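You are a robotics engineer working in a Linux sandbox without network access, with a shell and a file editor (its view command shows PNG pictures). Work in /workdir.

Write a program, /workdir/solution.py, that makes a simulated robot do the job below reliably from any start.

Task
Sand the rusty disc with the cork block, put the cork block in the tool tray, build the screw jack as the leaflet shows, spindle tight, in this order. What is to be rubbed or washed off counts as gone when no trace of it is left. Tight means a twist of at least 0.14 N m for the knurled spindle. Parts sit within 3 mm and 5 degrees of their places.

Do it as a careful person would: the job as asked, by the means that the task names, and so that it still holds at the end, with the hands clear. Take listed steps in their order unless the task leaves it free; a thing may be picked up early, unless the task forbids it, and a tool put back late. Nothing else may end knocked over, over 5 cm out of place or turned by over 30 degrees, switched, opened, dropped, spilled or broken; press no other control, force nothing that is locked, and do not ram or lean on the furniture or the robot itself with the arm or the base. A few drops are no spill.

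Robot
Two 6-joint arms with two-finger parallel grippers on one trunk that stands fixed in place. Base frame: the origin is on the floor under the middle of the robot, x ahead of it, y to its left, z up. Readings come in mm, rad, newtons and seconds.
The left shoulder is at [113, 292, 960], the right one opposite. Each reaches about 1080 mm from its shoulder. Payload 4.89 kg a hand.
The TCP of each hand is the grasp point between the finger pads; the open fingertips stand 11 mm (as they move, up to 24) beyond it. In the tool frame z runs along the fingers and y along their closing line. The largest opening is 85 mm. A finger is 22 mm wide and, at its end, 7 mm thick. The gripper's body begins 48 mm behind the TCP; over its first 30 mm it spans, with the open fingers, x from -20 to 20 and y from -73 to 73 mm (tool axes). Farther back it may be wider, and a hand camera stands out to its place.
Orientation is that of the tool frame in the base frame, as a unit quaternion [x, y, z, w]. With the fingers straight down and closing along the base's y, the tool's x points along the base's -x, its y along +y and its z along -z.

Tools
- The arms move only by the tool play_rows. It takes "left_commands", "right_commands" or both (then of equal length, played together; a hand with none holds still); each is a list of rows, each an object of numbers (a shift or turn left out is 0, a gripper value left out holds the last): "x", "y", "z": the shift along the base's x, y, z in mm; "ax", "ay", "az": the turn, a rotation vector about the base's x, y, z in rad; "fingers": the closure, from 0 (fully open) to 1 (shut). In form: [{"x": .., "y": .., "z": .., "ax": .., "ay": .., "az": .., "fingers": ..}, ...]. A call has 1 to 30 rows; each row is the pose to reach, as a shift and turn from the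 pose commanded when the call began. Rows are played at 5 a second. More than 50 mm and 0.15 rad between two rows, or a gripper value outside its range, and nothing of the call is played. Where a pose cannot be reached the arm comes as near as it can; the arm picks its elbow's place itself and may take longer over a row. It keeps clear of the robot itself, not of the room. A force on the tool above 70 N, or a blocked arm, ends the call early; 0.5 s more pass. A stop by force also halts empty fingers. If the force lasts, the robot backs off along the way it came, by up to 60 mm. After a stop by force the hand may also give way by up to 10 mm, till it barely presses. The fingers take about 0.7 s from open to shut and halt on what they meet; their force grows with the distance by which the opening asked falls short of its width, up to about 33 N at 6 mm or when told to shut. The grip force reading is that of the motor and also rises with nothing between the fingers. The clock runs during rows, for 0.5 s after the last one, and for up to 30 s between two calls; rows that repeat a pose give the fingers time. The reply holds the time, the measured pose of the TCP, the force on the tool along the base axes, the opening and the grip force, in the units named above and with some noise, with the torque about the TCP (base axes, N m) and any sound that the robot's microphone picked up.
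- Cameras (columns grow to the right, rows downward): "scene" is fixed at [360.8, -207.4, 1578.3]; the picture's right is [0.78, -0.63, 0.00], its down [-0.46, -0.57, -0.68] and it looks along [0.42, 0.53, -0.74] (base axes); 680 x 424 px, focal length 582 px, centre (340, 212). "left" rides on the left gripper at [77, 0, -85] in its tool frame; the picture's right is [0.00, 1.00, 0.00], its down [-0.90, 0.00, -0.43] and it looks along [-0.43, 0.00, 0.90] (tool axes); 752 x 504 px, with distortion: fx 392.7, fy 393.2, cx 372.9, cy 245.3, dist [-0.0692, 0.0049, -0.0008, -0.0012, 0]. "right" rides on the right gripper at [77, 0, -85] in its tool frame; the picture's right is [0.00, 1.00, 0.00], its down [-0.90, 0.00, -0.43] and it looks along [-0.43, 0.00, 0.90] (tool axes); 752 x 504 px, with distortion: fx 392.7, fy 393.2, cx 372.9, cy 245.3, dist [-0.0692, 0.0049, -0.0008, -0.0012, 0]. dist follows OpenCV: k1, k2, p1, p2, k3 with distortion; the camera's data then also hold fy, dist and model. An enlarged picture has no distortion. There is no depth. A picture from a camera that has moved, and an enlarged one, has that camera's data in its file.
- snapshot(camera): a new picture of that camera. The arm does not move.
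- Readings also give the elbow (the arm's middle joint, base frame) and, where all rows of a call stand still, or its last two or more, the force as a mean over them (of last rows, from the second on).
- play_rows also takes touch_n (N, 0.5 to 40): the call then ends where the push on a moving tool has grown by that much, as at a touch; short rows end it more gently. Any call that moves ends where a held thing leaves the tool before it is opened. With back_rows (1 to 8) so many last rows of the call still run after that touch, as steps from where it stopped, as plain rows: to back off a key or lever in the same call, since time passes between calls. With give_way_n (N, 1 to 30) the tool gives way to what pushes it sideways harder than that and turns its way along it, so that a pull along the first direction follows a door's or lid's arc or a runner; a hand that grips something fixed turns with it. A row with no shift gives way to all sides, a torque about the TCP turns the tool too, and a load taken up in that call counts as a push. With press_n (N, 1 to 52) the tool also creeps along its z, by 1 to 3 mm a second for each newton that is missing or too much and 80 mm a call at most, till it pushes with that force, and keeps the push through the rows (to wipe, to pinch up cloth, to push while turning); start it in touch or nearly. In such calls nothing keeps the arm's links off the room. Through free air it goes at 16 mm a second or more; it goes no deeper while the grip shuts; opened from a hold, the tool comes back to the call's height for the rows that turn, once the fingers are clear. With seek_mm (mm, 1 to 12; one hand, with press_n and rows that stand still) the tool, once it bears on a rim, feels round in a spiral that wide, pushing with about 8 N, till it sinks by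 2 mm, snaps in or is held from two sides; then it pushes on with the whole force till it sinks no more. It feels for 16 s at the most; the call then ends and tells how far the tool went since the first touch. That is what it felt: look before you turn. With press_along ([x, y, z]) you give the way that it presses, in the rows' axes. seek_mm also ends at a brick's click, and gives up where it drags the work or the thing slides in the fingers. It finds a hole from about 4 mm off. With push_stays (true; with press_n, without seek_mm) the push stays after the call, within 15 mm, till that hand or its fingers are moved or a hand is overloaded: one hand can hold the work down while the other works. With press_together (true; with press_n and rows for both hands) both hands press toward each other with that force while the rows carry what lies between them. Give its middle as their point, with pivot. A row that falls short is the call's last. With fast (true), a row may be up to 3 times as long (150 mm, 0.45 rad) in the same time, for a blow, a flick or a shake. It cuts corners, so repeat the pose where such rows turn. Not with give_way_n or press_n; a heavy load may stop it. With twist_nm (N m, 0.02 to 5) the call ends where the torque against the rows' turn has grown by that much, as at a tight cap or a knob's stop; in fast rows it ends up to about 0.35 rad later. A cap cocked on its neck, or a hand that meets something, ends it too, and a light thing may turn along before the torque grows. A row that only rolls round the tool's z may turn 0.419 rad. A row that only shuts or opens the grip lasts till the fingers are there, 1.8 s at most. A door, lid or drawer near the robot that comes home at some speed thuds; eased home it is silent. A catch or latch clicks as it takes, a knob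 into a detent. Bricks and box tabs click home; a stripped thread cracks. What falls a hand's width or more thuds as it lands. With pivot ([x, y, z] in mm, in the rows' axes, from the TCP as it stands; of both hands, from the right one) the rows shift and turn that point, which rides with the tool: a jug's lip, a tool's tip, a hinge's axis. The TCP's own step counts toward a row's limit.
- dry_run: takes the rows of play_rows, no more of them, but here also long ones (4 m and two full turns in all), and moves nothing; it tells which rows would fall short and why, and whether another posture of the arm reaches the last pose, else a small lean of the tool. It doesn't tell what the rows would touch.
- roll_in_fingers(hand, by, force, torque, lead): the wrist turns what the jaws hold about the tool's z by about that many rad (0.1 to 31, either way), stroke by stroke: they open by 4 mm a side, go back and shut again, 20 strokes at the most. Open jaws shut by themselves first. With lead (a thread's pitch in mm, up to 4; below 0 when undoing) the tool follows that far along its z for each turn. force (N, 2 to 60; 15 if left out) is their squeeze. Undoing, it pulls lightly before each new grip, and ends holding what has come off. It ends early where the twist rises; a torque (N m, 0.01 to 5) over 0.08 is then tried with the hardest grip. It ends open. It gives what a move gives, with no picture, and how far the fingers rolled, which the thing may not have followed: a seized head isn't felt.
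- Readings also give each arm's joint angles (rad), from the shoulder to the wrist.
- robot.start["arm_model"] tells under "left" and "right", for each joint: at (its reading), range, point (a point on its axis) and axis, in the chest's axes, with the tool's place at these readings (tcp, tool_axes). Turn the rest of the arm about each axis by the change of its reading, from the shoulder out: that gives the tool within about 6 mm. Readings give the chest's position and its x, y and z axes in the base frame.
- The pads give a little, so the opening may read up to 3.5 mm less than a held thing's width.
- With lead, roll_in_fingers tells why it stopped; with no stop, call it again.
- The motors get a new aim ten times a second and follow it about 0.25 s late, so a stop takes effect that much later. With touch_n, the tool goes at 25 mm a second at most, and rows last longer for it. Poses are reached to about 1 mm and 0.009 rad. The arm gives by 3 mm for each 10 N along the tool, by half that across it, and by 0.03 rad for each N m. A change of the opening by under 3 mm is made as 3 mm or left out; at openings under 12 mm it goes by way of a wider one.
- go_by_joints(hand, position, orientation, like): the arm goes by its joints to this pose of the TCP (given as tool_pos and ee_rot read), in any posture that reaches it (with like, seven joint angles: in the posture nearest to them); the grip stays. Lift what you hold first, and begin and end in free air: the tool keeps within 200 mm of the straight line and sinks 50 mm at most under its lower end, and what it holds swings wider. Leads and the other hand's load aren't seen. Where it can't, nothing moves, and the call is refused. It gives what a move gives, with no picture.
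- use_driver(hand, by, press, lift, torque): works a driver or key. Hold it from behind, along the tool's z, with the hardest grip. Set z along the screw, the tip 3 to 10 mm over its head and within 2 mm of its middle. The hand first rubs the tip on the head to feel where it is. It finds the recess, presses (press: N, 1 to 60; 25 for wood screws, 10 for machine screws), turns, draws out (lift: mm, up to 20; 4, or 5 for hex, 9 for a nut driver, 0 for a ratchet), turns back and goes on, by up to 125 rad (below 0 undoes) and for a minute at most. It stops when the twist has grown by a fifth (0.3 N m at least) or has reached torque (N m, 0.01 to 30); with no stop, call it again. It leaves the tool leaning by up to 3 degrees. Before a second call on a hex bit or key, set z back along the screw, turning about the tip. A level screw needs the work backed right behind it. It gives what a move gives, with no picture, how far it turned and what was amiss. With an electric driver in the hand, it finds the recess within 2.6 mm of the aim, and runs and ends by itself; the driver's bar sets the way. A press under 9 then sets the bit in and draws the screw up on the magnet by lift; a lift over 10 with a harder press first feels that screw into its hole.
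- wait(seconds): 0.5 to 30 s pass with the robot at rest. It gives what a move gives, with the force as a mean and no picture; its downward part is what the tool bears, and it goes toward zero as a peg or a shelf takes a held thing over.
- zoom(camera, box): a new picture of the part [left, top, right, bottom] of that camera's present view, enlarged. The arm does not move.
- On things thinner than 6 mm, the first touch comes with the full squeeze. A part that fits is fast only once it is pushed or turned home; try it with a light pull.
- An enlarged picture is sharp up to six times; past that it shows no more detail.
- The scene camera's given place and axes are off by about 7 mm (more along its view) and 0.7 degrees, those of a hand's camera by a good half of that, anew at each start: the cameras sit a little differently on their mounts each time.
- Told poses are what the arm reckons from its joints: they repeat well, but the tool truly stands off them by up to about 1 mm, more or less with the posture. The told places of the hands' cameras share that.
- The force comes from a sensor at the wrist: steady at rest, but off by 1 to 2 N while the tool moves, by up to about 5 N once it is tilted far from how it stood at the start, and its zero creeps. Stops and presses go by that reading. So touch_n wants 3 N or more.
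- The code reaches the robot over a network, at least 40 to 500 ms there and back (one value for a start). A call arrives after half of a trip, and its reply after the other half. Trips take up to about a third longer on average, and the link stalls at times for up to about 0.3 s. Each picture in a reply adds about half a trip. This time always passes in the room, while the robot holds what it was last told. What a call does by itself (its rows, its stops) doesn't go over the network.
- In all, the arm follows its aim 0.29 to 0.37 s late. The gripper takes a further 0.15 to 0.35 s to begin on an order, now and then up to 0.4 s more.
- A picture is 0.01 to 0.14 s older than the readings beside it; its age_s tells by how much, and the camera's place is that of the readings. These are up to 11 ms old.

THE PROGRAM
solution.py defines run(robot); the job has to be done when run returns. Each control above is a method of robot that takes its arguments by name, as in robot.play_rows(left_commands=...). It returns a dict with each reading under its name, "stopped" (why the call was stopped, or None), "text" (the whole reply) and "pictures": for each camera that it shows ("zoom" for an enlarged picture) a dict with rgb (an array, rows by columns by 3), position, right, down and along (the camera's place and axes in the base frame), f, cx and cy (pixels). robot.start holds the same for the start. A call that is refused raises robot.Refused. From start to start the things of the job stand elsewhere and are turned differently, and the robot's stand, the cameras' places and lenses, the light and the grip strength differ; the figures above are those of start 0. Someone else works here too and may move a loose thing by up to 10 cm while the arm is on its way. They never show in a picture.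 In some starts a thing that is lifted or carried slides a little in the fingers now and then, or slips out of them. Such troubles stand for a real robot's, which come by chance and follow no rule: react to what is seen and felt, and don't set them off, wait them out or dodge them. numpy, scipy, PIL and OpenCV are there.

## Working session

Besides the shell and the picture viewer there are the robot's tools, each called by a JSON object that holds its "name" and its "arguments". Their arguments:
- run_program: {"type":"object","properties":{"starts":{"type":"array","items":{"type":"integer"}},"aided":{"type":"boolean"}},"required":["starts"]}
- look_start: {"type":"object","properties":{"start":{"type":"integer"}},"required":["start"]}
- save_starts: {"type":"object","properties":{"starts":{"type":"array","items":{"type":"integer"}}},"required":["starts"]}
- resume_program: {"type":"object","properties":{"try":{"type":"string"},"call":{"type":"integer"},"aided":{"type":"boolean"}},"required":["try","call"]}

Start 0 reads:
t: 0.0
left_tool_pos: [574.3, 487.9, 1114.8]
left_ee_rot: [0.0, 1.0, 0.0, 0.0]
left_contact_force: [0.0, 0.0, 0.0]
left_ft_torque: [0.0, 0.0, 0.0]
left_finger_gap: 85.2
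left_grip_force: 0.1
left_joint angles: [-0.393, 0.024, 0.0, 1.618, 1.642, 1.571, -0.393]
left_elbow: [72.0, 417.0, 1385.1]
right_tool_pos: [645.7, -135.7, 1036.7]
right_ee_rot: [0.0, 1.0, 0.0, 0.0]
right_contact_force: [0.0, 0.0, 0.0]
right_ft_torque: [0.0, 0.0, 0.0]
right_finger_gap: 85.2
right_grip_force: 0.1
right_joint angles: [0.244, 0.368, 0.0, 1.403, 1.772, 1.571, 0.244]
right_elbow: [207.0, -376.0, 1357.2]
chest position: [-0.1, -0.1, 960.0]
chest axes: [[1.0, 0.0, 0.0], [0.0, 1.0, 0.0], [0.0, 0.0, 1.0]]
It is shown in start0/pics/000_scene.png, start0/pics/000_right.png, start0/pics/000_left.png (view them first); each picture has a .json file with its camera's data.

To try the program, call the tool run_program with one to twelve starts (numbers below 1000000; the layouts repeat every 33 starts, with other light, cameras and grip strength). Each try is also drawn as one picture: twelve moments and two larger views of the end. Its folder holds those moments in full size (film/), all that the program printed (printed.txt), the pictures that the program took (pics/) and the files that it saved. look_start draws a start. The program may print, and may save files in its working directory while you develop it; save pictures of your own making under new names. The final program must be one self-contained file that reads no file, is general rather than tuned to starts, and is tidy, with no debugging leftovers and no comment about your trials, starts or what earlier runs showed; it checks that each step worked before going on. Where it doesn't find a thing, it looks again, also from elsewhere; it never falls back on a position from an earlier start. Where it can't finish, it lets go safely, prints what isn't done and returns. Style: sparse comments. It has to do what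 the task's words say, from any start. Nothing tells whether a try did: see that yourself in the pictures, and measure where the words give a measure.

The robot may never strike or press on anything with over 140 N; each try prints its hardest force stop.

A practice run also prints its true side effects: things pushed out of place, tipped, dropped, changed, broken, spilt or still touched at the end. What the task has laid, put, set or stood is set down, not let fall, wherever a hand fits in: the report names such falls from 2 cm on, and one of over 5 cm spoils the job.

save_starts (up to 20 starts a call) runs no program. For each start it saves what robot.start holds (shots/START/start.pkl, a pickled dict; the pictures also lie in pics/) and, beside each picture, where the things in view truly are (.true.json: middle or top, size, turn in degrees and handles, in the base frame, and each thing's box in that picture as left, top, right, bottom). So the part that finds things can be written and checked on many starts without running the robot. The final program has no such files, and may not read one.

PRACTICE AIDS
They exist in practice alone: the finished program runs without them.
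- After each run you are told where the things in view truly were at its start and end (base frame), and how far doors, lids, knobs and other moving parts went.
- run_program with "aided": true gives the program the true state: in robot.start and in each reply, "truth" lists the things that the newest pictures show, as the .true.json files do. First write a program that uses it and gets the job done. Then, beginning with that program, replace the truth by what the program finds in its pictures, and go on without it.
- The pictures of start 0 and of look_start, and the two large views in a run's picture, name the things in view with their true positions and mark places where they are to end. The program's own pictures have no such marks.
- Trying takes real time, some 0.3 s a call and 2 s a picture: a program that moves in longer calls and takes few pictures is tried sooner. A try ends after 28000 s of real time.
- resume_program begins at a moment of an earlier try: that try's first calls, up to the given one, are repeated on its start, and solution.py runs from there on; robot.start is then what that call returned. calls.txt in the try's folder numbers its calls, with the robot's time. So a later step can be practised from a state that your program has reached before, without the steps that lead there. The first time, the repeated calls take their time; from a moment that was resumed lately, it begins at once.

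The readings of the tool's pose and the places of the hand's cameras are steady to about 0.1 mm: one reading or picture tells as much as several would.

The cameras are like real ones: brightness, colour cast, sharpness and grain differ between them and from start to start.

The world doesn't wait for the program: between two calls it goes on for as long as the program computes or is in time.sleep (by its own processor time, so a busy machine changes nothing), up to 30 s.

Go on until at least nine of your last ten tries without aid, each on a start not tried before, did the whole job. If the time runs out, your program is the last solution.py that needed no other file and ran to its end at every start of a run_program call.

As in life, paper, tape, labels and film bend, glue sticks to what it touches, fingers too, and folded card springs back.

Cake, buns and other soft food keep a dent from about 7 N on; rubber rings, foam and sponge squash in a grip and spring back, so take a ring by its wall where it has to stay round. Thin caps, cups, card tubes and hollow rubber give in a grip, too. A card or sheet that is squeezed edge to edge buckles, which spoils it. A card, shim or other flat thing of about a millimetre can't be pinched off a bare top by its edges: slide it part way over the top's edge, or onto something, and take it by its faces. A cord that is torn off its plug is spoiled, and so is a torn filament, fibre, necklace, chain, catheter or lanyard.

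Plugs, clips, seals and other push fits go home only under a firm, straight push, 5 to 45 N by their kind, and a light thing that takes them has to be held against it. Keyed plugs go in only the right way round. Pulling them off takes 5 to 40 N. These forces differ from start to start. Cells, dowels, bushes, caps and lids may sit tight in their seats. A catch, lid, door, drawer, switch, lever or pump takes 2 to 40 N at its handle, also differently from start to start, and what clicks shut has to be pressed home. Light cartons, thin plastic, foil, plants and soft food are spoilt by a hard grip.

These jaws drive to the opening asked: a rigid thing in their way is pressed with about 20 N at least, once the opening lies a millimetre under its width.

```bash
cd /workdir; ls -laR . | head -50; cat start0/pics/*.json; nproc; free -g; python3 -V; pip list 2>/dev/null
```

```text
.:
total 16
drwxr-xr-x  4 agent agent 4096 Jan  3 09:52 .
drwxr-xr-x 22 root  root  4096 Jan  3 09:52 ..
drwxr-xr-x  2 agent agent 4096 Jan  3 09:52 pics
drwxr-xr-x  3 agent agent 4096 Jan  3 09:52 start0

./pics:
total 8
drwxr-xr-x 2 agent agent 4096 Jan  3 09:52 .
drwxr-xr-x 4 agent agent 4096 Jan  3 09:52 ..

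./start0:
total 12
drwxr-xr-x 3 agent agent 4096 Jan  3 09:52 .
drwxr-xr-x 4 agent agent 4096 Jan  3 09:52 ..
drwxr-xr-x 2 agent agent 4096 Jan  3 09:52 pics

./start0/pics:
total 1188
drwxr-xr-x 2 agent agent   4096 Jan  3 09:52 .
drwxr-xr-x 3 agent agent   4096 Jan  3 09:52 ..
-rw-r--r-- 1 agent agent    275 Jan  1  1970 000_left.json
-rw-r--r-- 1 agent agent 379092 Jan  1  1970 000_left.png
-rw-r--r-- 1 agent agent    273 Jan  1  1970 000_right.json
-rw-r--r-- 1 agent agent 426784 Jan  1  1970 000_right.png
-rw-r--r-- 1 agent agent    197 Jan  1  1970 000_scene.json
-rw-r--r-- 1 agent agent 383661 Jan  1  1970 000_scene.png
{"position": [498.1, 487.5, 1199.1], "right": [0.0018, 1.0, -0.0016], "down": [0.9027, -0.0008, 0.4302], "along": [0.4302, -0.0022, -0.9028], "f": 392.7, "cx": 372.9, "cy": 245.3, "fy": 393.2, "dist": [-0.0692, 0.0049, -0.0008, -0.0012, 0], "model": "radial", "age_s": 0.018}{"position": [568.3, -135.9, 1122.7], "right": [0.002, 1.0, -0.0009], "down": [0.9023, -0.0014, 0.431], "along": [0.431, -0.0017, -0.9023], "f": 392.7, "cx": 372.9, "cy": 245.3, "fy": 393.2, "dist": [-0.0692, 0.0049, -0.0008, -0.0012, 0], "model": "radial", "age_s": 0.032}{"position": [360.8, -207.4, 1578.3], "right": [0.7785, -0.6277, 0.0], "down": [-0.4624, -0.5736, -0.6761], "along": [0.4244, 0.5264, -0.7368], "f": 582.5, "cx": 340.0, "cy": 212.0, "age_s": 0.045}2
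               total        used        free      shared  buff/cache   available
Mem:               3           0           3           0           0           3
Swap:              0           0           0
Python 3.13.15
```

View /workdir/start0/pics/000_scene.png

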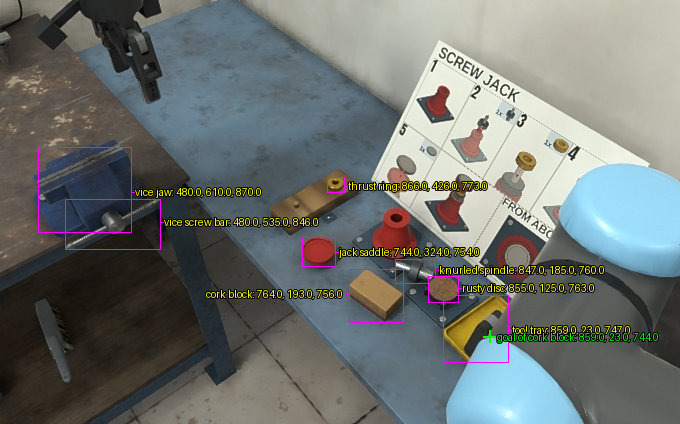

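View /workdir/start0/pics/000_right.png

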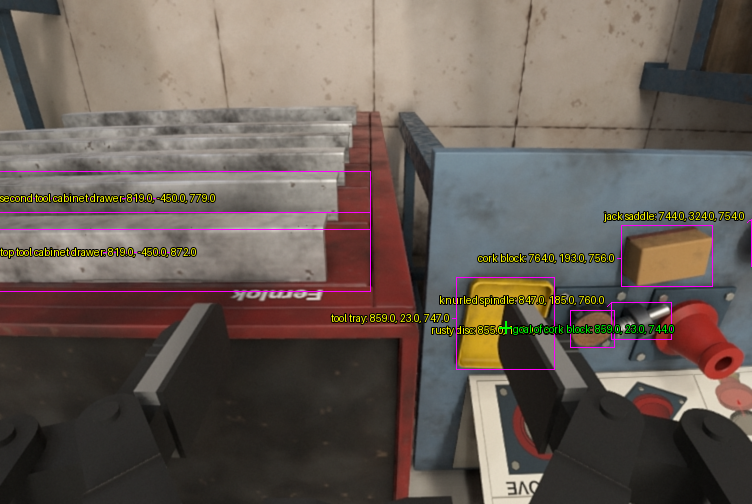

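View /workdir/start0/pics/000_left.png

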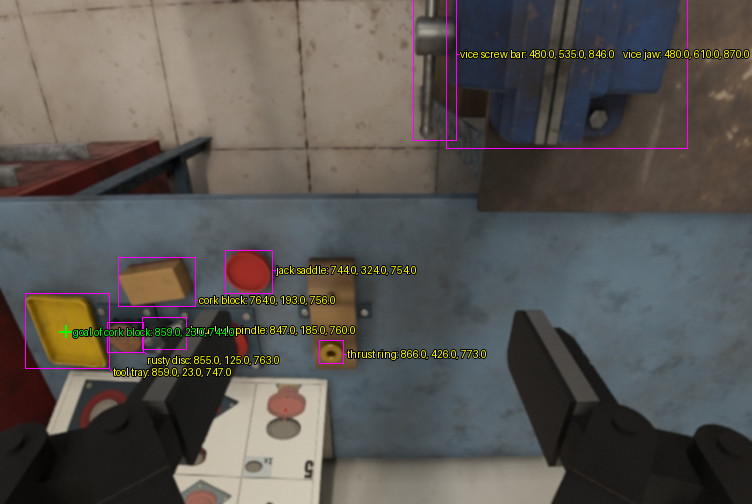

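{"name": "save_starts", "arguments": {"starts": [0,1,2,3,4,5,6,7,8,9,10,11,12,13,14,15,16,17,18,19]}}

```text
shots/0: start.pkl, pics/000_scene.true.json, pics/000_right.true.json, pics/000_left.true.json
shots/1: start.pkl, pics/000_scene.true.json, pics/000_right.true.json, pics/000_left.true.json
shots/2: start.pkl, pics/000_scene.true.json, pics/000_right.true.json, pics/000_left.true.json
shots/3: start.pkl, pics/000_scene.true.json, pics/000_right.true.json, pics/000_left.true.json
shots/4: start.pkl, pics/000_scene.true.json, pics/000_right.true.json, pics/000_left.true.json
shots/5: start.pkl, pics/000_scene.true.json, pics/000_right.true.json, pics/000_left.true.json
shots/6: start.pkl, pics/000_scene.true.json, pics/000_right.true.json, pics/000_left.true.json
shots/7: start.pkl, pics/000_scene.true.json, pics/000_right.true.json, pics/000_left.true.json
shots/8: start.pkl, pics/000_scene.true.json, pics/000_right.true.json, pics/000_left.true.json
shots/9: start.pkl, pics/000_scene.true.json, pics/000_right.true.json, pics/000_left.true.json
shots/10: start.pkl, pics/000_scene.true.json, pics/000_right.true.json, pics/000_left.true.json
shots/11: start.pkl, pics/000_scene.true.json, pics/000_right.true.json, pics/000_left.true.json
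shots/12: start.pkl, pics/000_scene.true.json, pics/000_right.true.json, pics/000_left.true.json
shots/13: start.pkl, pics/000_scene.true.json, pics/000_right.true.json, pics/000_left.true.json
shots/14: start.pkl, pics/000_scene.true.json, pics/000_right.true.json, pics/000_left.true.json
shots/15: start.pkl, pics/000_scene.true.json, pics/000_right.true.json, pics/000_left.true.json
shots/16: start.pkl, pics/000_scene.true.json, pics/000_right.true.json, pics/000_left.true.json
shots/17: start.pkl, pics/000_scene.true.json, pics/000_right.true.json, pics/000_left.true.json
shots/18: start.pkl, pics/000_scene.true.json, pics/000_right.true.json, pics/000_left.true.json
shots/19: start.pkl, pics/000_scene.true.json, pics/000_right.true.json, pics/000_left.true.json
```

{"name": "look_start", "arguments": {"start": 1}}

```text
t: 0.0
left_tool_pos: [579.1, 454.9, 1095.1]
left_ee_rot: [0.001, 1.0, 0.001, 0.0]
left_contact_force: [0.0, 0.0, 0.0]
left_ft_torque: [0.0, 0.0, 0.0]
left_finger_gap: 85.2
left_grip_force: 0.1
left_joint angles: [-0.328, 0.031, 0.0, 1.662, 1.693, 1.573, -0.328]
left_elbow: [75.0, 418.1, 1385.0]
right_tool_pos: [555.4, -75.9, 1047.2]
right_ee_rot: [0.0, 1.0, 0.001, 0.0]
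right_contact_force: [0.0, 0.0, 0.0]
right_ft_torque: [0.0, 0.0, 0.0]
right_finger_gap: 85.2
right_grip_force: 0.1
right_joint angles: [0.382, 0.25, 0.0, 1.534, 1.784, 1.569, 0.384]
right_elbow: [155.2, -374.0, 1372.0]
chest position: [-0.0, 0.1, 960.2]
chest axes: [[1.0, 0.0, 0.0], [0.0, 1.0, 0.0], [0.0, 0.0, 1.0]]
pictures: runs/002_start1/pics/000_scene.png, runs/002_start1/pics/000_right.png, runs/002_start1/pics/000_left.png
```

{"name": "save_starts", "arguments": {"starts": [20,21,22,23,24,25,26,27,28,29,30,31,32,33,34,35]}}

```text
shots/20: start.pkl, pics/000_scene.true.json, pics/000_right.true.json, pics/000_left.true.json
shots/21: start.pkl, pics/000_scene.true.json, pics/000_right.true.json, pics/000_left.true.json
shots/22: start.pkl, pics/000_scene.true.json, pics/000_right.true.json, pics/000_left.true.json
shots/23: start.pkl, pics/000_scene.true.json, pics/000_right.true.json, pics/000_left.true.json
shots/24: start.pkl, pics/000_scene.true.json, pics/000_right.true.json, pics/000_left.true.json
shots/25: start.pkl, pics/000_scene.true.json, pics/000_right.true.json, pics/000_left.true.json
shots/26: start.pkl, pics/000_scene.true.json, pics/000_right.true.json, pics/000_left.true.json
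shots/27: start.pkl, pics/000_scene.true.json, pics/000_right.true.json, pics/000_left.true.json
shots/28: start.pkl, pics/000_scene.true.json, pics/000_right.true.json, pics/000_left.true.json
shots/29: start.pkl, pics/000_scene.true.json, pics/000_right.true.json, pics/000_left.true.json
shots/30: start.pkl, pics/000_scene.true.json, pics/000_right.true.json, pics/000_left.true.json
shots/31: start.pkl, pics/000_scene.true.json, pics/000_right.true.json, pics/000_left.true.json
shots/32: start.pkl, pics/000_scene.true.json, pics/000_right.true.json, pics/000_left.true.json
shots/33: start.pkl, pics/000_scene.true.json, pics/000_right.true.json, pics/000_left.true.json
shots/34: start.pkl, pics/000_scene.true.json, pics/000_right.true.json, pics/000_left.true.json
shots/35: start.pkl, pics/000_scene.true.json, pics/000_right.true.json, pics/000_left.true.json
```

```bash
cd /workdir; ls shots/0 shots/0/pics; cat shots/0/pics/000_scene.true.json; echo; python3 -c "
import pickle
s=pickle.load(open('shots/0/start.pkl','rb'))
for k,v in s.items():
    if k=='pictures':
        for c,p in v.items(): print(c,{a:(b if a!='rgb' else b.shape) for a,b in p.items()})
    else: print(k,repr(v))
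"; python3 -c "
import numpy, scipy, cv2, PIL; print(numpy.__version__, scipy.__version__, cv2.__version__, PIL.__version__)"; python3 -c "import matplotlib"
```

```text
shots/0:
pics
start.pkl

shots/0/pics:
000_left.json
000_left.png
000_left.true.json
000_right.json
000_right.png
000_right.true.json
000_scene.json
000_scene.png
000_scene.true.json
{"time_s": 0.0, "things": [{"name": "cork block", "centre": [764.0, 193.0, 756.0], "size": [80.0, 48.0, 32.0], "yaw": -81.0, "tilt": 0, "foot_top_z": [740.0, 772.0], "box": [349, 269, 403, 322]}, {"name": "rusty disc", "centre": [855.0, 125.0, 763.0], "size": [50.0, 50.0, 7.0], "yaw": 0.0, "tilt": 0, "foot_top_z": [760.0, 767.0], "box": [428, 276, 458, 302]}, {"name": "tool tray", "top": [859.0, 23.0, 744.0], "size": [89.0, 119.0], "yaw": -93.0}, {"name": "thrust ring", "centre": [866.0, 426.0, 773.0], "size": [32.0, 32.0, 11.0], "yaw": -113.0, "tilt": 0, "foot_top_z": [768.0, 779.0], "box": [327, 177, 344, 192]}, {"name": "jack saddle", "centre": [744.0, 324.0, 754.0], "size": [58.0, 58.0, 28.0], "yaw": -24.0, "tilt": 0, "foot_top_z": [740.0, 767.0], "box": [302, 237, 335, 266]}, {"name": "knurled spindle", "centre": [847.0, 185.0, 760.0], "size": [40.0, 40.0, 68.0], "yaw": -154.0, "tilt": 90, "foot_top_z": [738.0, 782.0], "box": [395, 259, 435, 283]}, {"name": "vice screw bar", "centre": [480.0, 535.0, 846.0], "handles": [[480.0, 533.0, 846.0]], "moves": "turns", "axis": [0.0, 1.0, 0.0], "pivot": [480.0, 551.0, 846.0], "now": 0.0, "shut_open": [0.0, 200.0], "box": [65, 199, 160, 249]}, {"name": "vice jaw", "centre": [480.0, 610.0, 870.0], "moves": "slides", "axis": [0.0, -1.0, 0.0], "now": 0.0, "shut_open": [0.0, 80.0], "box": [38, 147, 131, 232]}, {"name": "top tool cabinet drawer", "centre": [819.0, -450.0, 872.0], "handles":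 [[656.0, -450.0, 912.0]], "moves": "slides", "axis": [-1.0, 0.0, 0.0], "now": 0.0, "shut_open": [0.0, 375.0]}, {"name": "tool tray", "centre": [859.0, 23.0, 747.0], "size": [95.0, 125.0, 14.0], "yaw": -93.0, "tilt": 0, "foot_top_z": [740.0, 754.0], "box": [443, 295, 508, 362]}, {"name": "second tool cabinet drawer", "centre": [819.0, -450.0, 779.0], "handles": [[656.0, -450.0, 819.0]], "moves": "slides", "axis": [-1.0, 0.0, 0.0], "now": 0.0, "shut_open": [0.0, 375.0]}]}
stopped None
text 't: 0.0\nleft_tool_pos: [574.3, 487.9, 1114.8]\nleft_ee_rot: [0.0, 1.0, 0.0, 0.0]\nleft_contact_force: [0.0, 0.0, 0.0]\nleft_ft_torque: [0.0, 0.0, 0.0]\nleft_finger_gap: 85.2\nleft_grip_force: 0.1\nleft_joint angles: [-0.393, 0.024, 0.0, 1.618, 1.642, 1.571, -0.393]\nleft_elbow: [72.0, 417.0, 1385.1]\nright_tool_pos: [645.7, -135.7, 1036.7]\nright_ee_rot: [0.0, 1.0, 0.0, 0.0]\nright_contact_force: [0.0, 0.0, 0.0]\nright_ft_torque: [0.0, 0.0, 0.0]\nright_finger_gap: 85.2\nright_grip_force: 0.1\nright_joint angles: [0.244, 0.368, 0.0, 1.403, 1.772, 1.571, 0.244]\nright_elbow: [207.0, -376.0, 1357.2]\nchest position: [-0.1, -0.1, 960.0]\nchest axes: [[1.0, 0.0, 0.0], [0.0, 1.0, 0.0], [0.0, 0.0, 1.0]]'
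t 0.0
left_tool_pos [574.3, 487.9, 1114.8]
left_ee_rot [0.0, 1.0, 0.0, 0.0]
left_contact_force [0.0, 0.0, 0.0]
left_ft_torque [0.0, 0.0, 0.0]
left_finger_gap 85.2
left_grip_force 0.1
left_joint angles [-0.393, 0.024, 0.0, 1.618, 1.642, 1.571, -0.393]
left_elbow [72.0, 417.0, 1385.1]
right_tool_pos [645.7, -135.7, 1036.7]
right_ee_rot [0.0, 1.0, 0.0, 0.0]
right_contact_force [0.0, 0.0, 0.0]
right_ft_torque [0.0, 0.0, 0.0]
right_finger_gap 85.2
right_grip_force 0.1
right_joint angles [0.244, 0.368, 0.0, 1.403, 1.772, 1.571, 0.244]
right_elbow [207.0, -376.0, 1357.2]
chest position [-0.1, -0.1, 960.0]
chest axes [[1.0, 0.0, 0.0], [0.0, 1.0, 0.0], [0.0, 0.0, 1.0]]
scene {'position': array([ 360.8, -207.4, 1578.3]), 'right': array([ 0.7785, -0.6277,  0.    ]), 'down': array([-0.4624, -0.5736, -0.6761]), 'along': array([ 0.4244,  0.5264, -0.7368]), 'f': 582.5, 'cx': 340.0, 'cy': 212.0, 'age_s': 0.045, 'rgb': (424, 680, 3)}
right {'position': array([ 568.3, -135.9, 1122.7]), 'right': array([ 2.e-03,  1.e+00, -9.e-04]), 'down': array([ 0.9023, -0.0014,  0.431 ]), 'along': array([ 0.431 , -0.0017, -0.9023]), 'f': 392.7, 'cx': 372.9, 'cy': 245.3, 'fy': 393.2, 'dist': array([-0.0692,  0.0049, -0.0008, -0.0012,  0.    ]), 'model': 'radial', 'age_s': 0.032, 'rgb': (504, 752, 3)}
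left {'position': array([ 498.1,  487.5, 1199.1]), 'right': array([ 0.0018,  1.    , -0.0016]), 'down': array([ 9.027e-01, -8.000e-04,  4.302e-01]), 'along': array([ 0.4302, -0.0022, -0.9028]), 'f': 392.7, 'cx': 372.9, 'cy': 245.3, 'fy': 393.2, 'dist': array([-0.0692,  0.0049, -0.0008, -0.0012,  0.    ]), 'model': 'radial', 'age_s': 0.018, 'rgb': (504, 752, 3)}
arm_model {'left': {'at': [-0.39235, 0.02391, 0.0, 1.61844, 1.64183, 1.5708, -0.39235], 'range': [[-2.96706, 2.96706], [-1.65806, 1.95477], [0.0, 0.0], [0.03491, 2.86234], [-1.15192, 4.76475], [-2.96706, 2.96706], [-3.05433, 3.05433]], 'point': [[60.0, 420.0, 0.0], [112.8, 292.5, 0.0], [112.8, 292.5, 0.0], [72.1, 417.4, 424.9], [433.3, 566.9, 396.9], [481.9, 449.6, 396.9], [574.3, 487.8, 296.8]], 'axis': [[0.0, 0.0, -1.0], [-0.3824, 0.924, 0.0], [0.0, 0.0, 0.0], [-0.3824, 0.924, 0.0], [0.3824, -0.924, 0.0], [0.924, 0.3824, -0.0004], [0.0004, 0.0001, 1.0]], 'slides': [False, False, False, False, False, False, False], 'tcp': [574.2, 487.8, 154.8], 'tool_axes': [[-1.0, 0.0, 0.0004], [0.0, 1.0, -0.0001], [-0.0004, -0.0001, -1.0]]}, 'right': {'at': [0.24452, 0.36774, 0.0, 1.4029, 1.77116, 1.57062, 0.24487], 'range': [[-2.96706, 2.96706], [-1.65806, 1.95477], [0.0, 0.0], [0.03491, 2.86234], [-1.15192, 4.76475], [-2.96706, 2.96706], [-3.05433, 3.05433]], 'point': [[60.0, -420.0, 0.0], [26.6, -286.1, 0.0], [26.6, -286.1, 0.0], [206.6, -376.2, 396.6], [579.3, -283.2, 318.8], [548.6, -160.0, 318.8], [645.7, -135.8, 218.9]], 'axis': [[0.0, 0.0, 1.0], [-0.242, 0.9703, 0.0], [0.0, 0.0, 0.0], [-0.242, 0.9703, 0.0], [0.242, -0.9703, 0.0], [-0.9703, -0.242, -0.0006], [0.0006, 0.0003, -1.0]], 'slides': [False, False, False, False, False, False, False], 'tcp': [645.8, -135.7, 76.8], 'tool_axes': [[-1.0, 0.0004, -0.0006], [0.0004, 1.0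, 0.0003], [0.0006, 0.0003, -1.0]]}}
2.3.5 1.16.1 4.12.0 12.3.0Traceback (most recent call last):
  File "<string>", line 1, in <module>
    import matplotlib
ModuleNotFoundError: No module named 'matplotlib'
```

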